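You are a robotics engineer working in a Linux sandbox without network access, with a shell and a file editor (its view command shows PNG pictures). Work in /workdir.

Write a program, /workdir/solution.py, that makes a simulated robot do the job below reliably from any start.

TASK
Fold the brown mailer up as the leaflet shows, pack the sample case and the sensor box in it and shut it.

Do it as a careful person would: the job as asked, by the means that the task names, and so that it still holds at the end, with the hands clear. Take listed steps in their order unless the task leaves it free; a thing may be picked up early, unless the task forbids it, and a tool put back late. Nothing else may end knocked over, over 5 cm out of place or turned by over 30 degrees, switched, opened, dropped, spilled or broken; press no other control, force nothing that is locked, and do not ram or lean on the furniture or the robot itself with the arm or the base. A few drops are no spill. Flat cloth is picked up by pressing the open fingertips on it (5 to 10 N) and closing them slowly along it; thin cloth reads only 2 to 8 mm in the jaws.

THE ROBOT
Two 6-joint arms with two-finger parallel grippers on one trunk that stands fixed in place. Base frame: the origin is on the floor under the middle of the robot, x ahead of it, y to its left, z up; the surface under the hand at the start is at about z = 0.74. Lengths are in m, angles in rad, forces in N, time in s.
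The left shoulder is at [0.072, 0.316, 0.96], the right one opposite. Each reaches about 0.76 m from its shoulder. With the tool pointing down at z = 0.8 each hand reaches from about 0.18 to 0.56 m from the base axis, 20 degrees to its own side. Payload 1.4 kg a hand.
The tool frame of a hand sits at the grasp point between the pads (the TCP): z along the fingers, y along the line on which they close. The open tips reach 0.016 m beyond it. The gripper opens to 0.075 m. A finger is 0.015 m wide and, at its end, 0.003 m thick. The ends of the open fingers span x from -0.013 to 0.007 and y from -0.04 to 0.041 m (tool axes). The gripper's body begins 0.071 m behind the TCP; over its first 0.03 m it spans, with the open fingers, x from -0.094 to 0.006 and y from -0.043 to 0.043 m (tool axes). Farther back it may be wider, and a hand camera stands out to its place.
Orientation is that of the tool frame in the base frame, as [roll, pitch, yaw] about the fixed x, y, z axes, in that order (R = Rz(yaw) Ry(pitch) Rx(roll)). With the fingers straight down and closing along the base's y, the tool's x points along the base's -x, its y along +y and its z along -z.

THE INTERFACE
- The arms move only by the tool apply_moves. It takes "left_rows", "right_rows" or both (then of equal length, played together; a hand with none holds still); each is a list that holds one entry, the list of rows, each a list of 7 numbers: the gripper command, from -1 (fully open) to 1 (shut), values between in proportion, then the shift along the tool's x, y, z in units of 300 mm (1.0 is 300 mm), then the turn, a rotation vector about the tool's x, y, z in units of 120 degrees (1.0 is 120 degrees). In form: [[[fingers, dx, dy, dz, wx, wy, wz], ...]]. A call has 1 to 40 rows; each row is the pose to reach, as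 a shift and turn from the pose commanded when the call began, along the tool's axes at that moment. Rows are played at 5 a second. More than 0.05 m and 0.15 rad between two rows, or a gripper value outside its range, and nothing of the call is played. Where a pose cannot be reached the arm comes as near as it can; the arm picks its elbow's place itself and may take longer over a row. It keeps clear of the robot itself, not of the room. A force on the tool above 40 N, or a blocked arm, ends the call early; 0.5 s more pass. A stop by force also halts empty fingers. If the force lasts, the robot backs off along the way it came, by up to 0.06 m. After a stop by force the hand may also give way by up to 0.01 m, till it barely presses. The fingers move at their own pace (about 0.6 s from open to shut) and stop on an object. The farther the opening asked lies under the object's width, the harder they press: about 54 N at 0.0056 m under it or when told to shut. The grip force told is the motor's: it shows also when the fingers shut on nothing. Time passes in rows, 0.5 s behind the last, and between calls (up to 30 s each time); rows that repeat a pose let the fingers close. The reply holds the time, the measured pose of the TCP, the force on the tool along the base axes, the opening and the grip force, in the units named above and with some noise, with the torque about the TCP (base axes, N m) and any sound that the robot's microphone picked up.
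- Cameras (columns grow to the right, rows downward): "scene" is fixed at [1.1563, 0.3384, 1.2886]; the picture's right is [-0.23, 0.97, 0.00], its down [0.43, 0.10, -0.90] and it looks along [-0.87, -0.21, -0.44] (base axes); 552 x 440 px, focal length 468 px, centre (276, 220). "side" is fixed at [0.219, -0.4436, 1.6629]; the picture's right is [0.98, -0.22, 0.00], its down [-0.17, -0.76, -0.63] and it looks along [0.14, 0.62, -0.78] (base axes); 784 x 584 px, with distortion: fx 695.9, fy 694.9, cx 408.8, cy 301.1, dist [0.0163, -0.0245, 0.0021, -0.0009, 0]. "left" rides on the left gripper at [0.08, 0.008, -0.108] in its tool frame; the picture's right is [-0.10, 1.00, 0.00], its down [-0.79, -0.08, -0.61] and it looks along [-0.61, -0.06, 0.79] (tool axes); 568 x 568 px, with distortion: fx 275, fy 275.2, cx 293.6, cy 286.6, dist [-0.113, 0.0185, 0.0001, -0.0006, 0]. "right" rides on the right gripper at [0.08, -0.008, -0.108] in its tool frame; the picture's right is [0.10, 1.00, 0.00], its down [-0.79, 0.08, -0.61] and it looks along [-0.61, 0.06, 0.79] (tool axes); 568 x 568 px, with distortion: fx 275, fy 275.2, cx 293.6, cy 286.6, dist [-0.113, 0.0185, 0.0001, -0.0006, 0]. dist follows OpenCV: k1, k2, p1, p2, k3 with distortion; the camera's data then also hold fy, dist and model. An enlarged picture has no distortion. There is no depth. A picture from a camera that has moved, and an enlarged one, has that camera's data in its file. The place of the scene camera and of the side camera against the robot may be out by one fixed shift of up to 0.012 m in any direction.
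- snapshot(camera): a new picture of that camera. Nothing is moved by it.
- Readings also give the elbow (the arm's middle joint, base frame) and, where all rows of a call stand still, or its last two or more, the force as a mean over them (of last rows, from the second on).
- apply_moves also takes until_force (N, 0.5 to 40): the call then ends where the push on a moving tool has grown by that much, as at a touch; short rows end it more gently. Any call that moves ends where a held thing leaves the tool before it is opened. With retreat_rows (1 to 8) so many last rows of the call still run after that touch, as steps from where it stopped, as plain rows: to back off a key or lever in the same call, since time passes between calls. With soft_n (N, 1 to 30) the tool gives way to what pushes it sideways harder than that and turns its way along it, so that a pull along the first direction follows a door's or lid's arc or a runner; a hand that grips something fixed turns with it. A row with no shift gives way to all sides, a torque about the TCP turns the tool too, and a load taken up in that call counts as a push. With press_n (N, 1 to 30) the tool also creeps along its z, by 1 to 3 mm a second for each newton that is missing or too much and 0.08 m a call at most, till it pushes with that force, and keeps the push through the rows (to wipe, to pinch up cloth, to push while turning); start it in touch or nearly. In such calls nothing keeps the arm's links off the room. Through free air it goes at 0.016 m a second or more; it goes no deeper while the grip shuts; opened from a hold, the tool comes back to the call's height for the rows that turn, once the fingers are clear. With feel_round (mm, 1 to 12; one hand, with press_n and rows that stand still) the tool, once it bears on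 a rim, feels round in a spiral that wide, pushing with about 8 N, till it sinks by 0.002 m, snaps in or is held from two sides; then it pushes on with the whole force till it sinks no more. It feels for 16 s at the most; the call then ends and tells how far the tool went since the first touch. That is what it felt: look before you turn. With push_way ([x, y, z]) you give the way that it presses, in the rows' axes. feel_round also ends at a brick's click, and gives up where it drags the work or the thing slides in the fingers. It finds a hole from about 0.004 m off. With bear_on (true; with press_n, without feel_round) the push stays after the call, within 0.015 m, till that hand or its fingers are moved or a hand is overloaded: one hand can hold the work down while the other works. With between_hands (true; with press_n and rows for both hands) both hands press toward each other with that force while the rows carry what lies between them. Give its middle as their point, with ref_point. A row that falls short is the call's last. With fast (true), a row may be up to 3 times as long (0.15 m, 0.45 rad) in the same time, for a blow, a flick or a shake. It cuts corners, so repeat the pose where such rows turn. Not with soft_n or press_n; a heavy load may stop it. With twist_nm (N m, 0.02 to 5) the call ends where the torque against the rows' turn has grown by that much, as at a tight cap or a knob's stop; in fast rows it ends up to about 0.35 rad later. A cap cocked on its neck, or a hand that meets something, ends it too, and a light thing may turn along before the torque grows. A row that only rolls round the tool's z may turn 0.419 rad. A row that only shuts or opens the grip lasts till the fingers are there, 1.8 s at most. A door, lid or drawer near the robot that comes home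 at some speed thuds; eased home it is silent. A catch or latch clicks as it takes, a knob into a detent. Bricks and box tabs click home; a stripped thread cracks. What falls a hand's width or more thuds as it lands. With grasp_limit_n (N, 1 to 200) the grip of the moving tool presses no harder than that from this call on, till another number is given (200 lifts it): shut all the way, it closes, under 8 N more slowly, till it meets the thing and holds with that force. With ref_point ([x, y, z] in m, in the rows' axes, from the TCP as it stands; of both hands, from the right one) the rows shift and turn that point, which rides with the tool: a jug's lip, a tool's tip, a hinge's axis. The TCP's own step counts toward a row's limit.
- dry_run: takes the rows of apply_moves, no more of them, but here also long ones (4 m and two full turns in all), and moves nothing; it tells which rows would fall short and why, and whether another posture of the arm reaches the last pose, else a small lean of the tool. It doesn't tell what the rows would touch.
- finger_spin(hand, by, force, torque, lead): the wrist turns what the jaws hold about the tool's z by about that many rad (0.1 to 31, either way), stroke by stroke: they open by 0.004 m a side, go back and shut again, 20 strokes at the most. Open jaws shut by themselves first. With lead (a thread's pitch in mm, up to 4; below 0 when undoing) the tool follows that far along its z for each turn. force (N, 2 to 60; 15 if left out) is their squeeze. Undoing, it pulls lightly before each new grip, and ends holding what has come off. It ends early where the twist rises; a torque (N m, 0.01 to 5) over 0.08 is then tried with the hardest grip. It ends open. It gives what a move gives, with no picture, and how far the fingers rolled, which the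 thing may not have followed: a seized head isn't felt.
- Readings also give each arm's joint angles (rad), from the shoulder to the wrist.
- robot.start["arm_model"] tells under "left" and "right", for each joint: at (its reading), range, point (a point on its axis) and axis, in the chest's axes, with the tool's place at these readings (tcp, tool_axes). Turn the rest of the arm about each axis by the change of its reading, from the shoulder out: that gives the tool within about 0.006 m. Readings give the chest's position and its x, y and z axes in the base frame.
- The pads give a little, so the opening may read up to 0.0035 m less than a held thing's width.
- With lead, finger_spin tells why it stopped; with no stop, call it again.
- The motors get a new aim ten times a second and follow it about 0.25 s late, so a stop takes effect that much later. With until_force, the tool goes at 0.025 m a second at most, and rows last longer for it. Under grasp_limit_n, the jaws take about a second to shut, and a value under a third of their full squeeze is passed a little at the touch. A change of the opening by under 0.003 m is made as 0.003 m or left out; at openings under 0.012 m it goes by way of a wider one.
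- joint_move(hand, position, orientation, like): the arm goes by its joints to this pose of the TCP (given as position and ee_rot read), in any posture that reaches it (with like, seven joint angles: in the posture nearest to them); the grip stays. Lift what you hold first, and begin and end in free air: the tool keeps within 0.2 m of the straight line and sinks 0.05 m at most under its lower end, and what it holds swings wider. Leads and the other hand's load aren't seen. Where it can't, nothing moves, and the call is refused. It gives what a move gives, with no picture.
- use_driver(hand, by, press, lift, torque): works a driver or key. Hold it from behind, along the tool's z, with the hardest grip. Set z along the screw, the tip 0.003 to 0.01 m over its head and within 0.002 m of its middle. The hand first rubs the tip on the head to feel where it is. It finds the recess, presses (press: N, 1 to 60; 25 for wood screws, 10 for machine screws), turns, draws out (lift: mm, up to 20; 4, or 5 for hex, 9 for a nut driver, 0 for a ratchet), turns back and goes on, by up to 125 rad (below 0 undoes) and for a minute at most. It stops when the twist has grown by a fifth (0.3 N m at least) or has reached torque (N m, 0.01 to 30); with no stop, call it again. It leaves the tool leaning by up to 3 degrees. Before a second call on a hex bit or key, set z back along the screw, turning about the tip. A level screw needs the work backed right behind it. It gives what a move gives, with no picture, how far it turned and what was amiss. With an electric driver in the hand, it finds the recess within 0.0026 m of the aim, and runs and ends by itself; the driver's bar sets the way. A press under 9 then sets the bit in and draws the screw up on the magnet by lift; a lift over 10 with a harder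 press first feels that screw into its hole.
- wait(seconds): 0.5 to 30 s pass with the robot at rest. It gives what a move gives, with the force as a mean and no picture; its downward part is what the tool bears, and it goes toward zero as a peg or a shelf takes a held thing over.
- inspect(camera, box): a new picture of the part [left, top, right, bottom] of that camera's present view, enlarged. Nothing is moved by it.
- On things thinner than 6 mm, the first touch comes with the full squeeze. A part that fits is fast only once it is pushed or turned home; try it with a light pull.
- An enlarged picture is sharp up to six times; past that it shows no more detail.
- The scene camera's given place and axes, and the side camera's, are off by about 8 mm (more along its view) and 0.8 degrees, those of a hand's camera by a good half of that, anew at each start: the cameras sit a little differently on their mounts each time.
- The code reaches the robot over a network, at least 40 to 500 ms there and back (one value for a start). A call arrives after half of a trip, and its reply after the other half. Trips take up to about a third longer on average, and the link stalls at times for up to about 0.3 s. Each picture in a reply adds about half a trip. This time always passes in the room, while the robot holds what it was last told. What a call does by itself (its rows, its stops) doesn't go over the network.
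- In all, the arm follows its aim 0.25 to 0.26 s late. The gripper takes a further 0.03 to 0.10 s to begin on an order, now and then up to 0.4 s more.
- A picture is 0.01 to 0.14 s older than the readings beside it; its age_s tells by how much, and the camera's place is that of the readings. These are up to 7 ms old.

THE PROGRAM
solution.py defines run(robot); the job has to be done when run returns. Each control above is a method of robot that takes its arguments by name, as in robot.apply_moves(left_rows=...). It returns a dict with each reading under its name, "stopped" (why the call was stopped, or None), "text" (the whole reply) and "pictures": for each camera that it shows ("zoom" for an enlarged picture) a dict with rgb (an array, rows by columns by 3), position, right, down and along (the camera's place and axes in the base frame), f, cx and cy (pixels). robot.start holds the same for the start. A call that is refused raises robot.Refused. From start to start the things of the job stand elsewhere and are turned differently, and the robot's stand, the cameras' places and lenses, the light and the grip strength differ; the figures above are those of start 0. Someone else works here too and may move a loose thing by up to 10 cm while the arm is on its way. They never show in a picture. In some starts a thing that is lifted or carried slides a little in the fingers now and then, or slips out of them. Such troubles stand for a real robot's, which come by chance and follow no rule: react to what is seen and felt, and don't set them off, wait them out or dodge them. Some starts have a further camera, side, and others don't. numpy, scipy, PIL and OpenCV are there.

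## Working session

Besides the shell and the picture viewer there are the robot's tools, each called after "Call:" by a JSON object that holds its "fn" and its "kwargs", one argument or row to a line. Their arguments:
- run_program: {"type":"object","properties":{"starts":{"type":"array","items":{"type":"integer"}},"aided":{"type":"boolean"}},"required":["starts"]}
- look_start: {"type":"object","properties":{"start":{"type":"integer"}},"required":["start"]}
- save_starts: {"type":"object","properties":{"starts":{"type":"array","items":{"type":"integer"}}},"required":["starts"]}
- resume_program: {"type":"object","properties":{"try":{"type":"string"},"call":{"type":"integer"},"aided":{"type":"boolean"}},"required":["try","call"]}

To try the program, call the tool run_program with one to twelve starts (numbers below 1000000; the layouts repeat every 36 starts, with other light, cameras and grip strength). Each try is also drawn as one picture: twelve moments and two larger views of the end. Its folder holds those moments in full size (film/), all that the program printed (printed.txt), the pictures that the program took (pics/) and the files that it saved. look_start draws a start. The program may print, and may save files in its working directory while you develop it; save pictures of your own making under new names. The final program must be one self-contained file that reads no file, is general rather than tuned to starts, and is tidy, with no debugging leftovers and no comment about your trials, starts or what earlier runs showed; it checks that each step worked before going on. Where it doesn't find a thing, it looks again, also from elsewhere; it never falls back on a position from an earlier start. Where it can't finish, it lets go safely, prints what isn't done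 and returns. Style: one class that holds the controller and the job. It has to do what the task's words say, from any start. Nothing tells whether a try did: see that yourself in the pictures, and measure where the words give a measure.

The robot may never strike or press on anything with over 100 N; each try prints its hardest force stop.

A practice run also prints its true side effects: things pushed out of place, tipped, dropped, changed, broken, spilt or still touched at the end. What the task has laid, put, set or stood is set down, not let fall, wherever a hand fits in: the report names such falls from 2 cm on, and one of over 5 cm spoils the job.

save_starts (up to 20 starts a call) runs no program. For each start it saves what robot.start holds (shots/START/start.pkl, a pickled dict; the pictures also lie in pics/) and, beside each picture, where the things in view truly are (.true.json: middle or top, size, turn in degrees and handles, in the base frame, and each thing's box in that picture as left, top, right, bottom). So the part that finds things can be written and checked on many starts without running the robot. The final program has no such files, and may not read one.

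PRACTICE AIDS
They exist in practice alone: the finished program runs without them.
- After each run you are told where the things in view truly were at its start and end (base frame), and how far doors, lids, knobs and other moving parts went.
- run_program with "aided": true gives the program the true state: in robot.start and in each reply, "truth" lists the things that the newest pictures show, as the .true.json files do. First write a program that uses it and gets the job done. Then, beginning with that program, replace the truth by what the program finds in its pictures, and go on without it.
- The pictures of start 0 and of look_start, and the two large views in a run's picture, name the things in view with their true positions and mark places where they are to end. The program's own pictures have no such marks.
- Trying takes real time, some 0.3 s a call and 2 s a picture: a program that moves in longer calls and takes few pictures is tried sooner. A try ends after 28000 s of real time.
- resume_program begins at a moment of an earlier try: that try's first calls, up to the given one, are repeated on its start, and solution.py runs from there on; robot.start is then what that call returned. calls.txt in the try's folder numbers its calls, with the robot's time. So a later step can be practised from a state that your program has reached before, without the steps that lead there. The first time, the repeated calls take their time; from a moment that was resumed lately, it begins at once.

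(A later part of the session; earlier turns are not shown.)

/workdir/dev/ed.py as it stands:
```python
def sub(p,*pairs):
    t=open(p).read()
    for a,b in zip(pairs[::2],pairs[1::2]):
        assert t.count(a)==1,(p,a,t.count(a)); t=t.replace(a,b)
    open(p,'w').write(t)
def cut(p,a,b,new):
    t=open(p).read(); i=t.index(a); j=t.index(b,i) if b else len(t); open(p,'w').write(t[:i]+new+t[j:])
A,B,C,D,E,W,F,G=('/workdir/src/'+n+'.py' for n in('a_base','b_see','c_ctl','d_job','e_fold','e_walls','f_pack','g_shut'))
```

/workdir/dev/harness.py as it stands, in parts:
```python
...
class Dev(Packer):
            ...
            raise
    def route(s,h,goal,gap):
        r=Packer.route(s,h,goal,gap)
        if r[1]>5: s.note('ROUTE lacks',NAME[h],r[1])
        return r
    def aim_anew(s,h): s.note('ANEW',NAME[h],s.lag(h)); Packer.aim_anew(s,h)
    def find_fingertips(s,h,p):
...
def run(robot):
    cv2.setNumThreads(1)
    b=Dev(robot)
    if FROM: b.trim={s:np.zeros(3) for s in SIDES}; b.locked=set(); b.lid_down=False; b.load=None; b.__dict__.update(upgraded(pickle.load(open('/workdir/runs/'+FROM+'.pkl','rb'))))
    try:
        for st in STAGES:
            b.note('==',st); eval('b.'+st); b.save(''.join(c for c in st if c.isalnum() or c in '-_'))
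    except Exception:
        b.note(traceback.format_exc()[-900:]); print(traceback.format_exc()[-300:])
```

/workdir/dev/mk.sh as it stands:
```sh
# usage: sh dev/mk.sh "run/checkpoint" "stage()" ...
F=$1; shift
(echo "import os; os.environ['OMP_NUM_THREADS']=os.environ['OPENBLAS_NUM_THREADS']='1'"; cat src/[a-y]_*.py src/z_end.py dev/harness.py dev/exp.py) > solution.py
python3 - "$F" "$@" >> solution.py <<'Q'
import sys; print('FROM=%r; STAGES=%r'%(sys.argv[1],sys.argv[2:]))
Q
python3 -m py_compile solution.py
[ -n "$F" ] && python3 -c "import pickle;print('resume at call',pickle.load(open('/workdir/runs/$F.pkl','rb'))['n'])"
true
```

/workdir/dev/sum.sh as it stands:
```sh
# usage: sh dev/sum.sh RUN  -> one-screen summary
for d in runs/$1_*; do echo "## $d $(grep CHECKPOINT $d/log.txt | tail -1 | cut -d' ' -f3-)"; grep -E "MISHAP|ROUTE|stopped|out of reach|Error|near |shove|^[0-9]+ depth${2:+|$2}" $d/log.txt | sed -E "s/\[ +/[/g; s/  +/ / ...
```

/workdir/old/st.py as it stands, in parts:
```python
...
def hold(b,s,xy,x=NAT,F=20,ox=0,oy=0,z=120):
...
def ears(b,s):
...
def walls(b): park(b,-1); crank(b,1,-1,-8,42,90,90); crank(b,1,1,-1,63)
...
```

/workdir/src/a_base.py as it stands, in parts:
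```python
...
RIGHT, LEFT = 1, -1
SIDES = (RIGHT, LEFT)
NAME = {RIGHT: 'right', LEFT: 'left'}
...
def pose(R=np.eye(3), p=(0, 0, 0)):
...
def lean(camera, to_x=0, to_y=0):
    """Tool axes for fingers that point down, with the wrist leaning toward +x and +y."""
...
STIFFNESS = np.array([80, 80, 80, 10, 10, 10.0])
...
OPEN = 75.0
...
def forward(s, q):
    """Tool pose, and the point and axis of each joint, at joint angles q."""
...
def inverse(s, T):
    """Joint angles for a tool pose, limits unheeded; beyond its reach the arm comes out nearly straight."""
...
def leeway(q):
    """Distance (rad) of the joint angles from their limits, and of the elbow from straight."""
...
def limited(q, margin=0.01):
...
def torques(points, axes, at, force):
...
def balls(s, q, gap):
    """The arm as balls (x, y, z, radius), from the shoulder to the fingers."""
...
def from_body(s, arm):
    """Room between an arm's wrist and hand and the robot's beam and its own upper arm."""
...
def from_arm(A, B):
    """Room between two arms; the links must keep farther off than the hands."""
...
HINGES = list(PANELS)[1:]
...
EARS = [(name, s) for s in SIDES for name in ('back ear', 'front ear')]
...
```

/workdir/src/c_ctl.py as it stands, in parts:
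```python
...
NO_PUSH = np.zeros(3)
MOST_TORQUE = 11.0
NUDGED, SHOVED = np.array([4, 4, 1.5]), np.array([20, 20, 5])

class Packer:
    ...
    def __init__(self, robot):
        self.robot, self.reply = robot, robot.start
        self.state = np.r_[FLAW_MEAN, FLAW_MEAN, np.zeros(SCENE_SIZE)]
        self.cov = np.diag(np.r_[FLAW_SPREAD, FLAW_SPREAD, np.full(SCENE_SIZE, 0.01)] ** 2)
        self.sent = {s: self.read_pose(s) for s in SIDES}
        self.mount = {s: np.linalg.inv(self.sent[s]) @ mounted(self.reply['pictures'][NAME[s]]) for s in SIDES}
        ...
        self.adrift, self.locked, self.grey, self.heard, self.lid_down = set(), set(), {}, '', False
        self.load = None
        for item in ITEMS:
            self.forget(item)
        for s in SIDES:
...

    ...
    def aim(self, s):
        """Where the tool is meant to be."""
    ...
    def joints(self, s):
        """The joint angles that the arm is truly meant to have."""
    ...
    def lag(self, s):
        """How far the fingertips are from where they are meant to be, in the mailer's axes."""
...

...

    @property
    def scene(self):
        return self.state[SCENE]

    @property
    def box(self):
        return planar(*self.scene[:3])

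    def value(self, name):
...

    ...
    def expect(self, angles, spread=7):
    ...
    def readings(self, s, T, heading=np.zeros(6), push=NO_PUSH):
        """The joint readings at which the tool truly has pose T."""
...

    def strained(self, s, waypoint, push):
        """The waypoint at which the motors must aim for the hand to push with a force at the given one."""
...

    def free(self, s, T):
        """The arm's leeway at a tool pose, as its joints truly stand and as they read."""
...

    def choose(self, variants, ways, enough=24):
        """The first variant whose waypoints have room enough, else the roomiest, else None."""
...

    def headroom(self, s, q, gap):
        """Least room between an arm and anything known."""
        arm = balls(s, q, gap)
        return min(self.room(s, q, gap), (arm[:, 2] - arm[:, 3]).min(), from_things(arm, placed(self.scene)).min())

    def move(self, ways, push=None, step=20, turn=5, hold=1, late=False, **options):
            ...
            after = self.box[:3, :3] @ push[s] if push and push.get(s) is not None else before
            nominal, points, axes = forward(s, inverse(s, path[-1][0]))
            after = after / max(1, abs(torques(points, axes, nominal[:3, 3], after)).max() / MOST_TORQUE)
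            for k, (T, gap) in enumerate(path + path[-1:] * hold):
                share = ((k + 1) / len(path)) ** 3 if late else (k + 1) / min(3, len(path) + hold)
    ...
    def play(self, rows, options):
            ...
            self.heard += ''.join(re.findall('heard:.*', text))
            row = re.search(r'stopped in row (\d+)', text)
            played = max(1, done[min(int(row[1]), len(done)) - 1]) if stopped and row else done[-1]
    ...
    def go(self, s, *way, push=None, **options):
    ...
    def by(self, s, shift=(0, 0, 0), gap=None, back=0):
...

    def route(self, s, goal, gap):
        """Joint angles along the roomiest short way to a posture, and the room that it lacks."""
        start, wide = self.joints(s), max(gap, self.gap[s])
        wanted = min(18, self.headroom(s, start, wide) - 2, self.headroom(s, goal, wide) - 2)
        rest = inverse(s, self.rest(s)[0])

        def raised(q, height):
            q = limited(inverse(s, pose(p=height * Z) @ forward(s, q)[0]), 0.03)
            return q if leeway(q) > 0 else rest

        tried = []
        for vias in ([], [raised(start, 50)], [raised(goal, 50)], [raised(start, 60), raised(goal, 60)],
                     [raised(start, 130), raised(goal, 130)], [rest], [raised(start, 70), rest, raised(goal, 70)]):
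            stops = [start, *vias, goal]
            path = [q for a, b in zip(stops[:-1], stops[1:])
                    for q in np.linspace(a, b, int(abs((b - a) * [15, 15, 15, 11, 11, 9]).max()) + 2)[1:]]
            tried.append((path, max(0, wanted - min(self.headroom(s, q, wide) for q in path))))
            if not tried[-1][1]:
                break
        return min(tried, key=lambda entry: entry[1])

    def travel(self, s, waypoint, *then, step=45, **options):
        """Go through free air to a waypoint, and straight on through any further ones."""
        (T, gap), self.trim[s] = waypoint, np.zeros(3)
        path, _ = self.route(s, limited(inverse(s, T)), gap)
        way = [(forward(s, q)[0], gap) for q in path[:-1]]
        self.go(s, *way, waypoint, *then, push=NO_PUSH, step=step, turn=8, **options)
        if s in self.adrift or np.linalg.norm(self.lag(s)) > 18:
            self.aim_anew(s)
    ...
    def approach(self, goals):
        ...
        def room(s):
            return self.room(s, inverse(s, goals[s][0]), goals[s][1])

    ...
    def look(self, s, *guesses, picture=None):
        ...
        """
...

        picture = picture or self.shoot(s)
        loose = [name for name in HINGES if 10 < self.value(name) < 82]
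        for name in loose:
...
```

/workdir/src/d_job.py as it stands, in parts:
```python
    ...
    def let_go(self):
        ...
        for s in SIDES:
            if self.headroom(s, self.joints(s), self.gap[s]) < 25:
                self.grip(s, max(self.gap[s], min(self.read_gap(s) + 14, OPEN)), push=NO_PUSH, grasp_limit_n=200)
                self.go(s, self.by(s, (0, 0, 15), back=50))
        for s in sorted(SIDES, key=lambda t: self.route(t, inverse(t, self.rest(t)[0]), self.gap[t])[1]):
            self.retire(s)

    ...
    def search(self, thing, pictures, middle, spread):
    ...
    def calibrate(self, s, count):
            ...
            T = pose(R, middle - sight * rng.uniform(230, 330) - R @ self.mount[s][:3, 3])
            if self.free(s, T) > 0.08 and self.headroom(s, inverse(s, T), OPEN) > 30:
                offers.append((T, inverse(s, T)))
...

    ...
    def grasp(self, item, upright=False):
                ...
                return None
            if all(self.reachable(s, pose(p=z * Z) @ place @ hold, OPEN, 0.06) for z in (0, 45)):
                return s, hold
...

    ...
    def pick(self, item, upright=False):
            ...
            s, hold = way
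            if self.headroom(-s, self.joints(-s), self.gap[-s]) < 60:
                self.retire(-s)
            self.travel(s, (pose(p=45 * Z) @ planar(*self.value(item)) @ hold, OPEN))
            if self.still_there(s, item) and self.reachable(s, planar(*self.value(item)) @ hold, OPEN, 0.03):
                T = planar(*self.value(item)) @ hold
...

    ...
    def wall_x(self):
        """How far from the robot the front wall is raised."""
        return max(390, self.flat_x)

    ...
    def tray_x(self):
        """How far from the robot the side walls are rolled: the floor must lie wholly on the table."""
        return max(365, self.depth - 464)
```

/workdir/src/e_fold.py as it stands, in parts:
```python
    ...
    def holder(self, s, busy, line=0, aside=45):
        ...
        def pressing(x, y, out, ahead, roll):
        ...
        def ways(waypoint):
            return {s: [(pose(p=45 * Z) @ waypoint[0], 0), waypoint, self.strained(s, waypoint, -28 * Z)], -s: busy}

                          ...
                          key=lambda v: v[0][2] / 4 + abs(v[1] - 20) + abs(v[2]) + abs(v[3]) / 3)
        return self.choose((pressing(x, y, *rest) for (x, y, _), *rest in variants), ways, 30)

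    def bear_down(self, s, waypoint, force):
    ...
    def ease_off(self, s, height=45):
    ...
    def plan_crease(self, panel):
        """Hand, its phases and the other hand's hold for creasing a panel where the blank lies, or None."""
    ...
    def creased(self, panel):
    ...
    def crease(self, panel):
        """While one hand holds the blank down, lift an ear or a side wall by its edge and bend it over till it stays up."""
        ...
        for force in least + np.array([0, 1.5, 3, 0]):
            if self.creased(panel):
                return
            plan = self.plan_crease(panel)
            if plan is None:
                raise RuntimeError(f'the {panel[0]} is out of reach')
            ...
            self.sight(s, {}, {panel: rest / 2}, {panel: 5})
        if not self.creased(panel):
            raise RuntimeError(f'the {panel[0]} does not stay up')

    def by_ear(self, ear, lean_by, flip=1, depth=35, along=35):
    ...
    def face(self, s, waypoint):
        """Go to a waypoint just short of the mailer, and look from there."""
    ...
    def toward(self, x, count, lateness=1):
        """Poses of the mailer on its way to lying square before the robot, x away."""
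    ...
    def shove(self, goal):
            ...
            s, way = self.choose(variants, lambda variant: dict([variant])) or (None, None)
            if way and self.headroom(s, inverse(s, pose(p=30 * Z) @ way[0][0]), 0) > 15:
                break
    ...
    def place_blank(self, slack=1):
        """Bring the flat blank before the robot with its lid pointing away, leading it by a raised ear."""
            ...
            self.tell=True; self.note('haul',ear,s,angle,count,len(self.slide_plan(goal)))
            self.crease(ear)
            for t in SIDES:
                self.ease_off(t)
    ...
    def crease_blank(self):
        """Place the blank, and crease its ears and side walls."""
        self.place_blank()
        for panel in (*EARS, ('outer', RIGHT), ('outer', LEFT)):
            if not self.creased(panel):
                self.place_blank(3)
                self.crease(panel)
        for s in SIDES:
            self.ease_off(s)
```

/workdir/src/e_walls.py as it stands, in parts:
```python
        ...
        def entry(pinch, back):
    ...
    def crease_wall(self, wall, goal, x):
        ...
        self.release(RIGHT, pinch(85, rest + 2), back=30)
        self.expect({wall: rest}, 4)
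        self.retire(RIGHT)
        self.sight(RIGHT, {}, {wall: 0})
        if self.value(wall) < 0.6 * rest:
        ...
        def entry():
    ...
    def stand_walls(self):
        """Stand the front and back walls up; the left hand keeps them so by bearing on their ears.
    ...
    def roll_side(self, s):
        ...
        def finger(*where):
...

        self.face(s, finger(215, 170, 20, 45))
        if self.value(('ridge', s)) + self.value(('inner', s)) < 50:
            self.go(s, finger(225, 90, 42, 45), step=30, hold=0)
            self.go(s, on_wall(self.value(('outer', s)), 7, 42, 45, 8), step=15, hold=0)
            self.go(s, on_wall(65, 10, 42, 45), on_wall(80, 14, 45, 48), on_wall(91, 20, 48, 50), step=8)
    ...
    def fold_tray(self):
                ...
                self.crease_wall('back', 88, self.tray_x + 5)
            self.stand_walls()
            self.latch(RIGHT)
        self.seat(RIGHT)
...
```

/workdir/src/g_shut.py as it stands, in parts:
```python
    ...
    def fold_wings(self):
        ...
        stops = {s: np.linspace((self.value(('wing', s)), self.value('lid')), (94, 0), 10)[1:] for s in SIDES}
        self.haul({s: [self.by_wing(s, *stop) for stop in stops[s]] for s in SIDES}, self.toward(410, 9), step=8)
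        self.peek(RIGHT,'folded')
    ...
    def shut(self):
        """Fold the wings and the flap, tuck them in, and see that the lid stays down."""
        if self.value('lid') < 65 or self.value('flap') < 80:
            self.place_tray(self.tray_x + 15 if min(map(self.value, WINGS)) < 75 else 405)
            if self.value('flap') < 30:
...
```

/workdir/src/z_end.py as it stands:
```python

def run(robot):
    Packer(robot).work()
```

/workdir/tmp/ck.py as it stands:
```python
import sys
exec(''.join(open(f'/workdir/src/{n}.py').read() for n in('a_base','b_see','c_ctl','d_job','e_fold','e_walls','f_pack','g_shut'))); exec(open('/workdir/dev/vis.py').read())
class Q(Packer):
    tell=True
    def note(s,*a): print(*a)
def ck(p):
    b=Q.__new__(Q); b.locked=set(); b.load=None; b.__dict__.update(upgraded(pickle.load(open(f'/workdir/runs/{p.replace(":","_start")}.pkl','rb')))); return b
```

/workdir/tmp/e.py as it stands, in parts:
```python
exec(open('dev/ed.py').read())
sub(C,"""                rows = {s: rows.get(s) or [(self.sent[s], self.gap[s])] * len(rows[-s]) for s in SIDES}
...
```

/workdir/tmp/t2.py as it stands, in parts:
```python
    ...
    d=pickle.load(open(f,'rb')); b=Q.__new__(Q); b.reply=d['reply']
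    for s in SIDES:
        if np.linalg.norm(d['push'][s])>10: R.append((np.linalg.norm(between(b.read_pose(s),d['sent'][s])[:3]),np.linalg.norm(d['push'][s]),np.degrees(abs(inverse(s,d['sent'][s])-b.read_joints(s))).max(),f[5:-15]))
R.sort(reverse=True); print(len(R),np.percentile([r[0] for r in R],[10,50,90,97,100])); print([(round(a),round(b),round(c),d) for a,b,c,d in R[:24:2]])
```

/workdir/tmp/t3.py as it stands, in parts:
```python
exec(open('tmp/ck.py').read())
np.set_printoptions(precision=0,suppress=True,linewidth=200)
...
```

```bash
cd /workdir; cat > tmp/e1.py <<'Q'
exec(open('dev/ed.py').read())
cut(C,"    def strained(","    def choose(",'''    def bearable(self, s, T, push):
        """As much of a push as the motors may give at a tool pose, and the pose that they must aim at for it."""
        q = inverse(s, T)
        _, points, axes = forward(s, q)
        torque = torques(points, axes, T[:3, 3], push)
        give = np.linalg.norm(np.cross(axes, T[:3, 3] - points).T @ (torque / STIFFNESS))
        share = 1 / max(1, abs(torque).max() / MOST_TORQUE, give / MOST_GIVE)
        return share * push, forward(s, q + share * torque / STIFFNESS)[0]

    def spare(self, ways):
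        """Least room that the hands have at their waypoints: to the joints' limits, the robot and each other.

        It is reckoned both for the arms as they truly stand and as the robot, which guards itself, reads them.
        """
        least = np.inf
        for posture, caution in ((inverse, 0), (self.readings, self.caution)):
            arms = {s: [] for s in SIDES}
            for s, way in ways.items():
                for T, gap in way:
                    q = posture(s, T)
                    arms[s].append(balls(s, q, gap))
                    least = min(least, 300 * leeway(q), from_body(s, arms[s][-1]) - caution)
                    if least < 0:
                        return least
            least = min([least, *itertools.starmap(from_arm, itertools.product(*arms.values()))])
        return least

    def room(self, s, T, gap):
        """Least room between an arm at a tool pose and the rest of the robot, in truth and as read."""
        rooms = []
        for q, other in ((inverse(s, T), self.joints(-s)), (self.readings(s, T), self.motors[-s])):
            arm = balls(s, q, gap)
            rooms += from_body(s, arm), from_arm(arm, balls(-s, other, self.gap[-s]))
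        return min(rooms)

    def reachable(self, s, T, gap, slack=12):
        return self.spare({s: [(T, gap)]}) > slack and self.room(s, T, gap) > 14

''')
sub(C,'''    def headroom(self, s, q, gap):
        """Least room between an arm and anything known."""
        arm = balls(s, q, gap)
        return min(self.room(s, q, gap),''','''    def headroom(self, s, T, gap):
        """Least room between an arm at a tool pose and anything known."""
        arm = balls(s, inverse(s, T), gap)
        return min(self.room(s, T, gap),''',
"MOST_TORQUE = 11.0\n","MOST_TORQUE, MOST_GIVE = 11.0, 150.0\n",
"        self.load = None\n","        self.load, self.caution = None, 4\n",
'''            nominal, points, axes = forward(s, inverse(s, path[-1][0]))
            after = after / max(1, abs(torques(points, axes, nominal[:3, 3], after)).max() / MOST_TORQUE)
''','''            after, _ = self.bearable(s, path[-1][0], after)
''',
"            row = re.search(","            self.caution = min(self.caution + 4 * ('would meet the robot' in text), 16)\n            row = re.search(",
"self.room(s, inverse(s, goals[s][0]), goals[s][1])","self.room(s, *goals[s])",
"loose = [name for name in HINGES if 10 < self.value(name) < 82]","loose = [name for name in HINGES if (20 if name[0] == 'ridge' else 10) < self.value(name) < 82]")
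cut(C,"    def route(","    def aim_anew",'''    def route(self, s, goal, gap):
        """Waypoints along the roomiest short way to a pose, and the room that it lacks."""
        start, rest, wide = self.aim(s), self.rest(s)[0], max(gap, self.gap[s])
        wanted = min(18, self.headroom(s, start, wide) - 2, self.headroom(s, goal, wide) - 2)

        def raised(T, height):
            T = pose(p=height * Z) @ T
            return T if leeway(limited(inverse(s, T))) > 0 else rest

        tried = []
        for vias in ([], [raised(start, 50)], [raised(goal, 50)], [raised(start, 60), raised(goal, 60)],
                     [raised(start, 130), raised(goal, 130)], [rest], [raised(start, 70), rest, raised(goal, 70)]):
            stops = [limited(inverse(s, T), 0.03 if T is not start and T is not goal else 0.01) for T in (start, *vias, goal)]
            path = [(forward(s, q)[0], gap) for a, b in zip(stops[:-1], stops[1:])
                    for q in np.linspace(a, b, int(abs((b - a) * [15, 15, 15, 11, 11, 9]).max()) + 2)[1:]]
            tried.append((path, max(0, wanted - min(self.headroom(s, T, wide) for T, _ in path))))
            if not tried[-1][1]:
                break
        return min(tried, key=lambda entry: entry[1])

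    def travel(self, s, waypoint, *then, step=45, **options):
        """Go through free air to a waypoint, and straight on through any further ones."""
        self.trim[s] = np.zeros(3)
        self.go(s, *self.route(s, *waypoint)[0][:-1], waypoint, *then, push=NO_PUSH, step=step, turn=8, **options)
        if s in self.adrift or np.linalg.norm(self.lag(s)) > 18:
            self.aim_anew(s)

''')
sub(C,"stops = [limited(inverse(s, T), 0.03 if T is not start and T is not goal else 0.01) for T in (start, *vias, goal)]","stops = [limited(inverse(s, T), 0.03) for T in (start, *vias, goal)]")
sub(D,"self.headroom(s, self.joints(s), self.gap[s]) < 25","self.headroom(s, *self.by(s)) < 25",
"self.route(t, inverse(t, self.rest(t)[0]), self.gap[t])[1]","self.route(t, *self.rest(t, self.gap[t]))[1]",
"self.free(s, T) > 0.08 and self.headroom(s, inverse(s, T), OPEN) > 30","self.spare({s: [(T, OPEN)]}) > 24 and self.headroom(s, T, OPEN) > 30",
"OPEN, 0.06) for z","OPEN, 18) for z","OPEN, 0.03):","OPEN, 9):",
"self.headroom(-s, self.joints(-s), self.gap[-s]) < 60","self.headroom(-s, *self.by(-s)) < 60",
'''    @property
    def wall_x(self):''','''    @property
    def standoff(self):
        """How much farther off the mailer must lie because a hand reads nearer to the robot than it is."""
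        read = min(forward(s, self.readings(s, pose(lean(-X), (230, -40 * s, 70))))[0][0, 3] for s in SIDES)
        return np.clip(218 + self.caution - read, 0, 30)

    @property
    def wall_x(self):''',
"max(390, self.flat_x)","max(390 + self.standoff, self.flat_x)","max(365, self.depth - 464)\n",'''max(365 + self.standoff, self.depth - 464)

    @property
    def lid_x(self):
        """How far from the robot the lid is shut."""
        return 410 + self.standoff
''')
sub(G,"else 405)","else self.lid_x - 5)","self.toward(410, 9)","self.toward(self.lid_x, 9)")
sub(E,"self.headroom(s, inverse(s, pose(p=30 * Z) @ way[0][0]), 0)","self.headroom(s, pose(p=30 * Z) @ way[0][0], 0)",
"waypoint, self.strained(s, waypoint, -28 * Z)], -s: busy}","waypoint, (self.bearable(s, waypoint[0], -28 * Z)[1], 0)], -s: busy}",
'''        return self.choose((pressing(x, y, *rest) for (x, y, _), *rest in variants), ways, 30)
''','''        holds = (pressing(x, y, *rest) for (x, y, _), *rest in variants)
        return self.choose((hold for hold in holds if self.bearable(s, hold[0], -28 * Z)[0][2] < -18), ways, 30)
''',
'''            if self.creased(panel):
                return
            plan = self.plan_crease(panel)
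''','''            plan = self.plan_crease(panel)
''',
'''        if not self.creased(panel):
            raise RuntimeError(f'the {panel[0]} does not stay up')
''','''            if self.creased(panel):
                return
        raise RuntimeError(f'the {panel[0]} does not stay up')
''',
"            self.crease(ear)\n","            if not self.creased(ear):\n                self.crease(ear)\n",
'''        """Place the blank, and crease its ears and side walls."""
        self.place_blank()
        for panel in (*EARS, ('outer', RIGHT), ('outer', LEFT)):
            if not self.creased(panel):
                self.place_blank(3)
                self.crease(panel)
''','''        """Place the blank, and crease its ears."""
        self.place_blank()
        for ear in EARS:
            if not self.creased(ear):
                self.place_blank(3)
                self.crease(ear)
''')
sub(W,"        self.expect({wall: rest}, 4)\n","        self.expect({wall: rest}, 4)\n        self.expect({(wall + ' ear', RIGHT): 64})\n",
"            self.stand_walls()\n",'''            for s in SIDES:
                if self.value(('outer', s)) < 42:
                    self.crease(('outer', s))
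            for s in SIDES:
                self.ease_off(s)
            self.stand_walls()
''',
'''        self.face(s, finger(215, 170, 20, 45))
''','''        self.face(s, finger(215, 170, 20, 45))
        if self.value(('outer', s)) < 20:
            raise RuntimeError(f'the {NAME[s]} side wall has been pressed flat')
''')
sub('dev/harness.py',"b.load=None;","b.load=None; b.caution=4;")
sub('tmp/ck.py',"b.load=None;","b.load=None; b.caution=4;")
Q
python3 tmp/e1.py; cat > tmp/t4.py <<'Q'
exec(open('tmp/ck.py').read())
for f in sorted(glob.glob('runs/119_*/')):
    o=[]
    for pat in('survey','crease_blank','work'):
        g=glob.glob(f+pat+'*.pkl')
        if g: b=ck(g[0][5:-4]); o.append(round(b.standoff))
    print(f[9:-1],o,end='; ')
Q
python3 tmp/t4.py; sh dev/mk.sh "" "work()"; N=600 python3 dev/fake.py 14 23 34 >/dev/null; for n in 14 23 34; do python3 dev/fake.py $n | head -1;  grep -E "MISHAP|Error|ANEW|ROUTE|TIGHT|choose|haul |shove " tmp/fake/log.txt | head -12 | cut -c1-160; done
```

```text
start104 [0, 0, 0]; start44 [0, 0, 0]; start45 [0, 0, 0]; start53 [8, 7, 6]; start58 [3, 2, 1]; start59 [0, 0]; start61 [0, 0, 0]; start66 [0, 0, 0]; start70 [0, 0]; start75 [0, 0, 0]; The mailer is folded, packed and shut.
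70 haul ('back ear', 1) 1 85 4 4
The mailer is folded, packed and shut.
60 shove [358. 316. 154.]
72 haul ('back ear', -1) -1 105 18 18
72 choose 8.47
72 choose 8.47
73 TIGHT ['right'] {'arms': 5}
75 TIGHT ['right'] {'arms': 5}
76 TIGHT ['right'] {'arms': 8}
The mailer is folded, packed and shut.
59 shove [ 372.  141. -177.]
71 haul ('back ear', 1) 1 85 13 13
```

```bash
cd /workdir; cat > tmp/e1.py <<'Q'
exec(open('dev/ed.py').read())
cut(D,"        read = min(forward(s, self.readings","\n    @property\n    def wall_x",'''        T = pose(lean(-Y, -25, -15), (280, -80, 35))
        true, read = (from_body(RIGHT, balls(RIGHT, posture(RIGHT, T), OPEN)) for posture in (inverse, self.readings))
        return np.clip(true - read + self.caution - 12, 0, 30)
''')
sub(D,"because a hand reads nearer","because the right hand reads nearer")
Q
python3 tmp/e1.py; python3 tmp/t4.py; sh dev/mk.sh "" "work()"; sed -i 's/^for d in runs\/$1_\*; do echo "## $d /for d in runs\/$1_*; do echo "## ${d#*_start} /' dev/sum.sh
```

```text
start104 [0, 0, 0]; start44 [0, 0, 0]; start45 [0, 0, 0]; start53 [19, 18, 18]; start58 [0, 0, 0]; start59 [0, 0]; start61 [0, 0, 0]; start66 [1, 3, 2]; start70 [0, 0]; start75 [0, 0, 0]; 
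```

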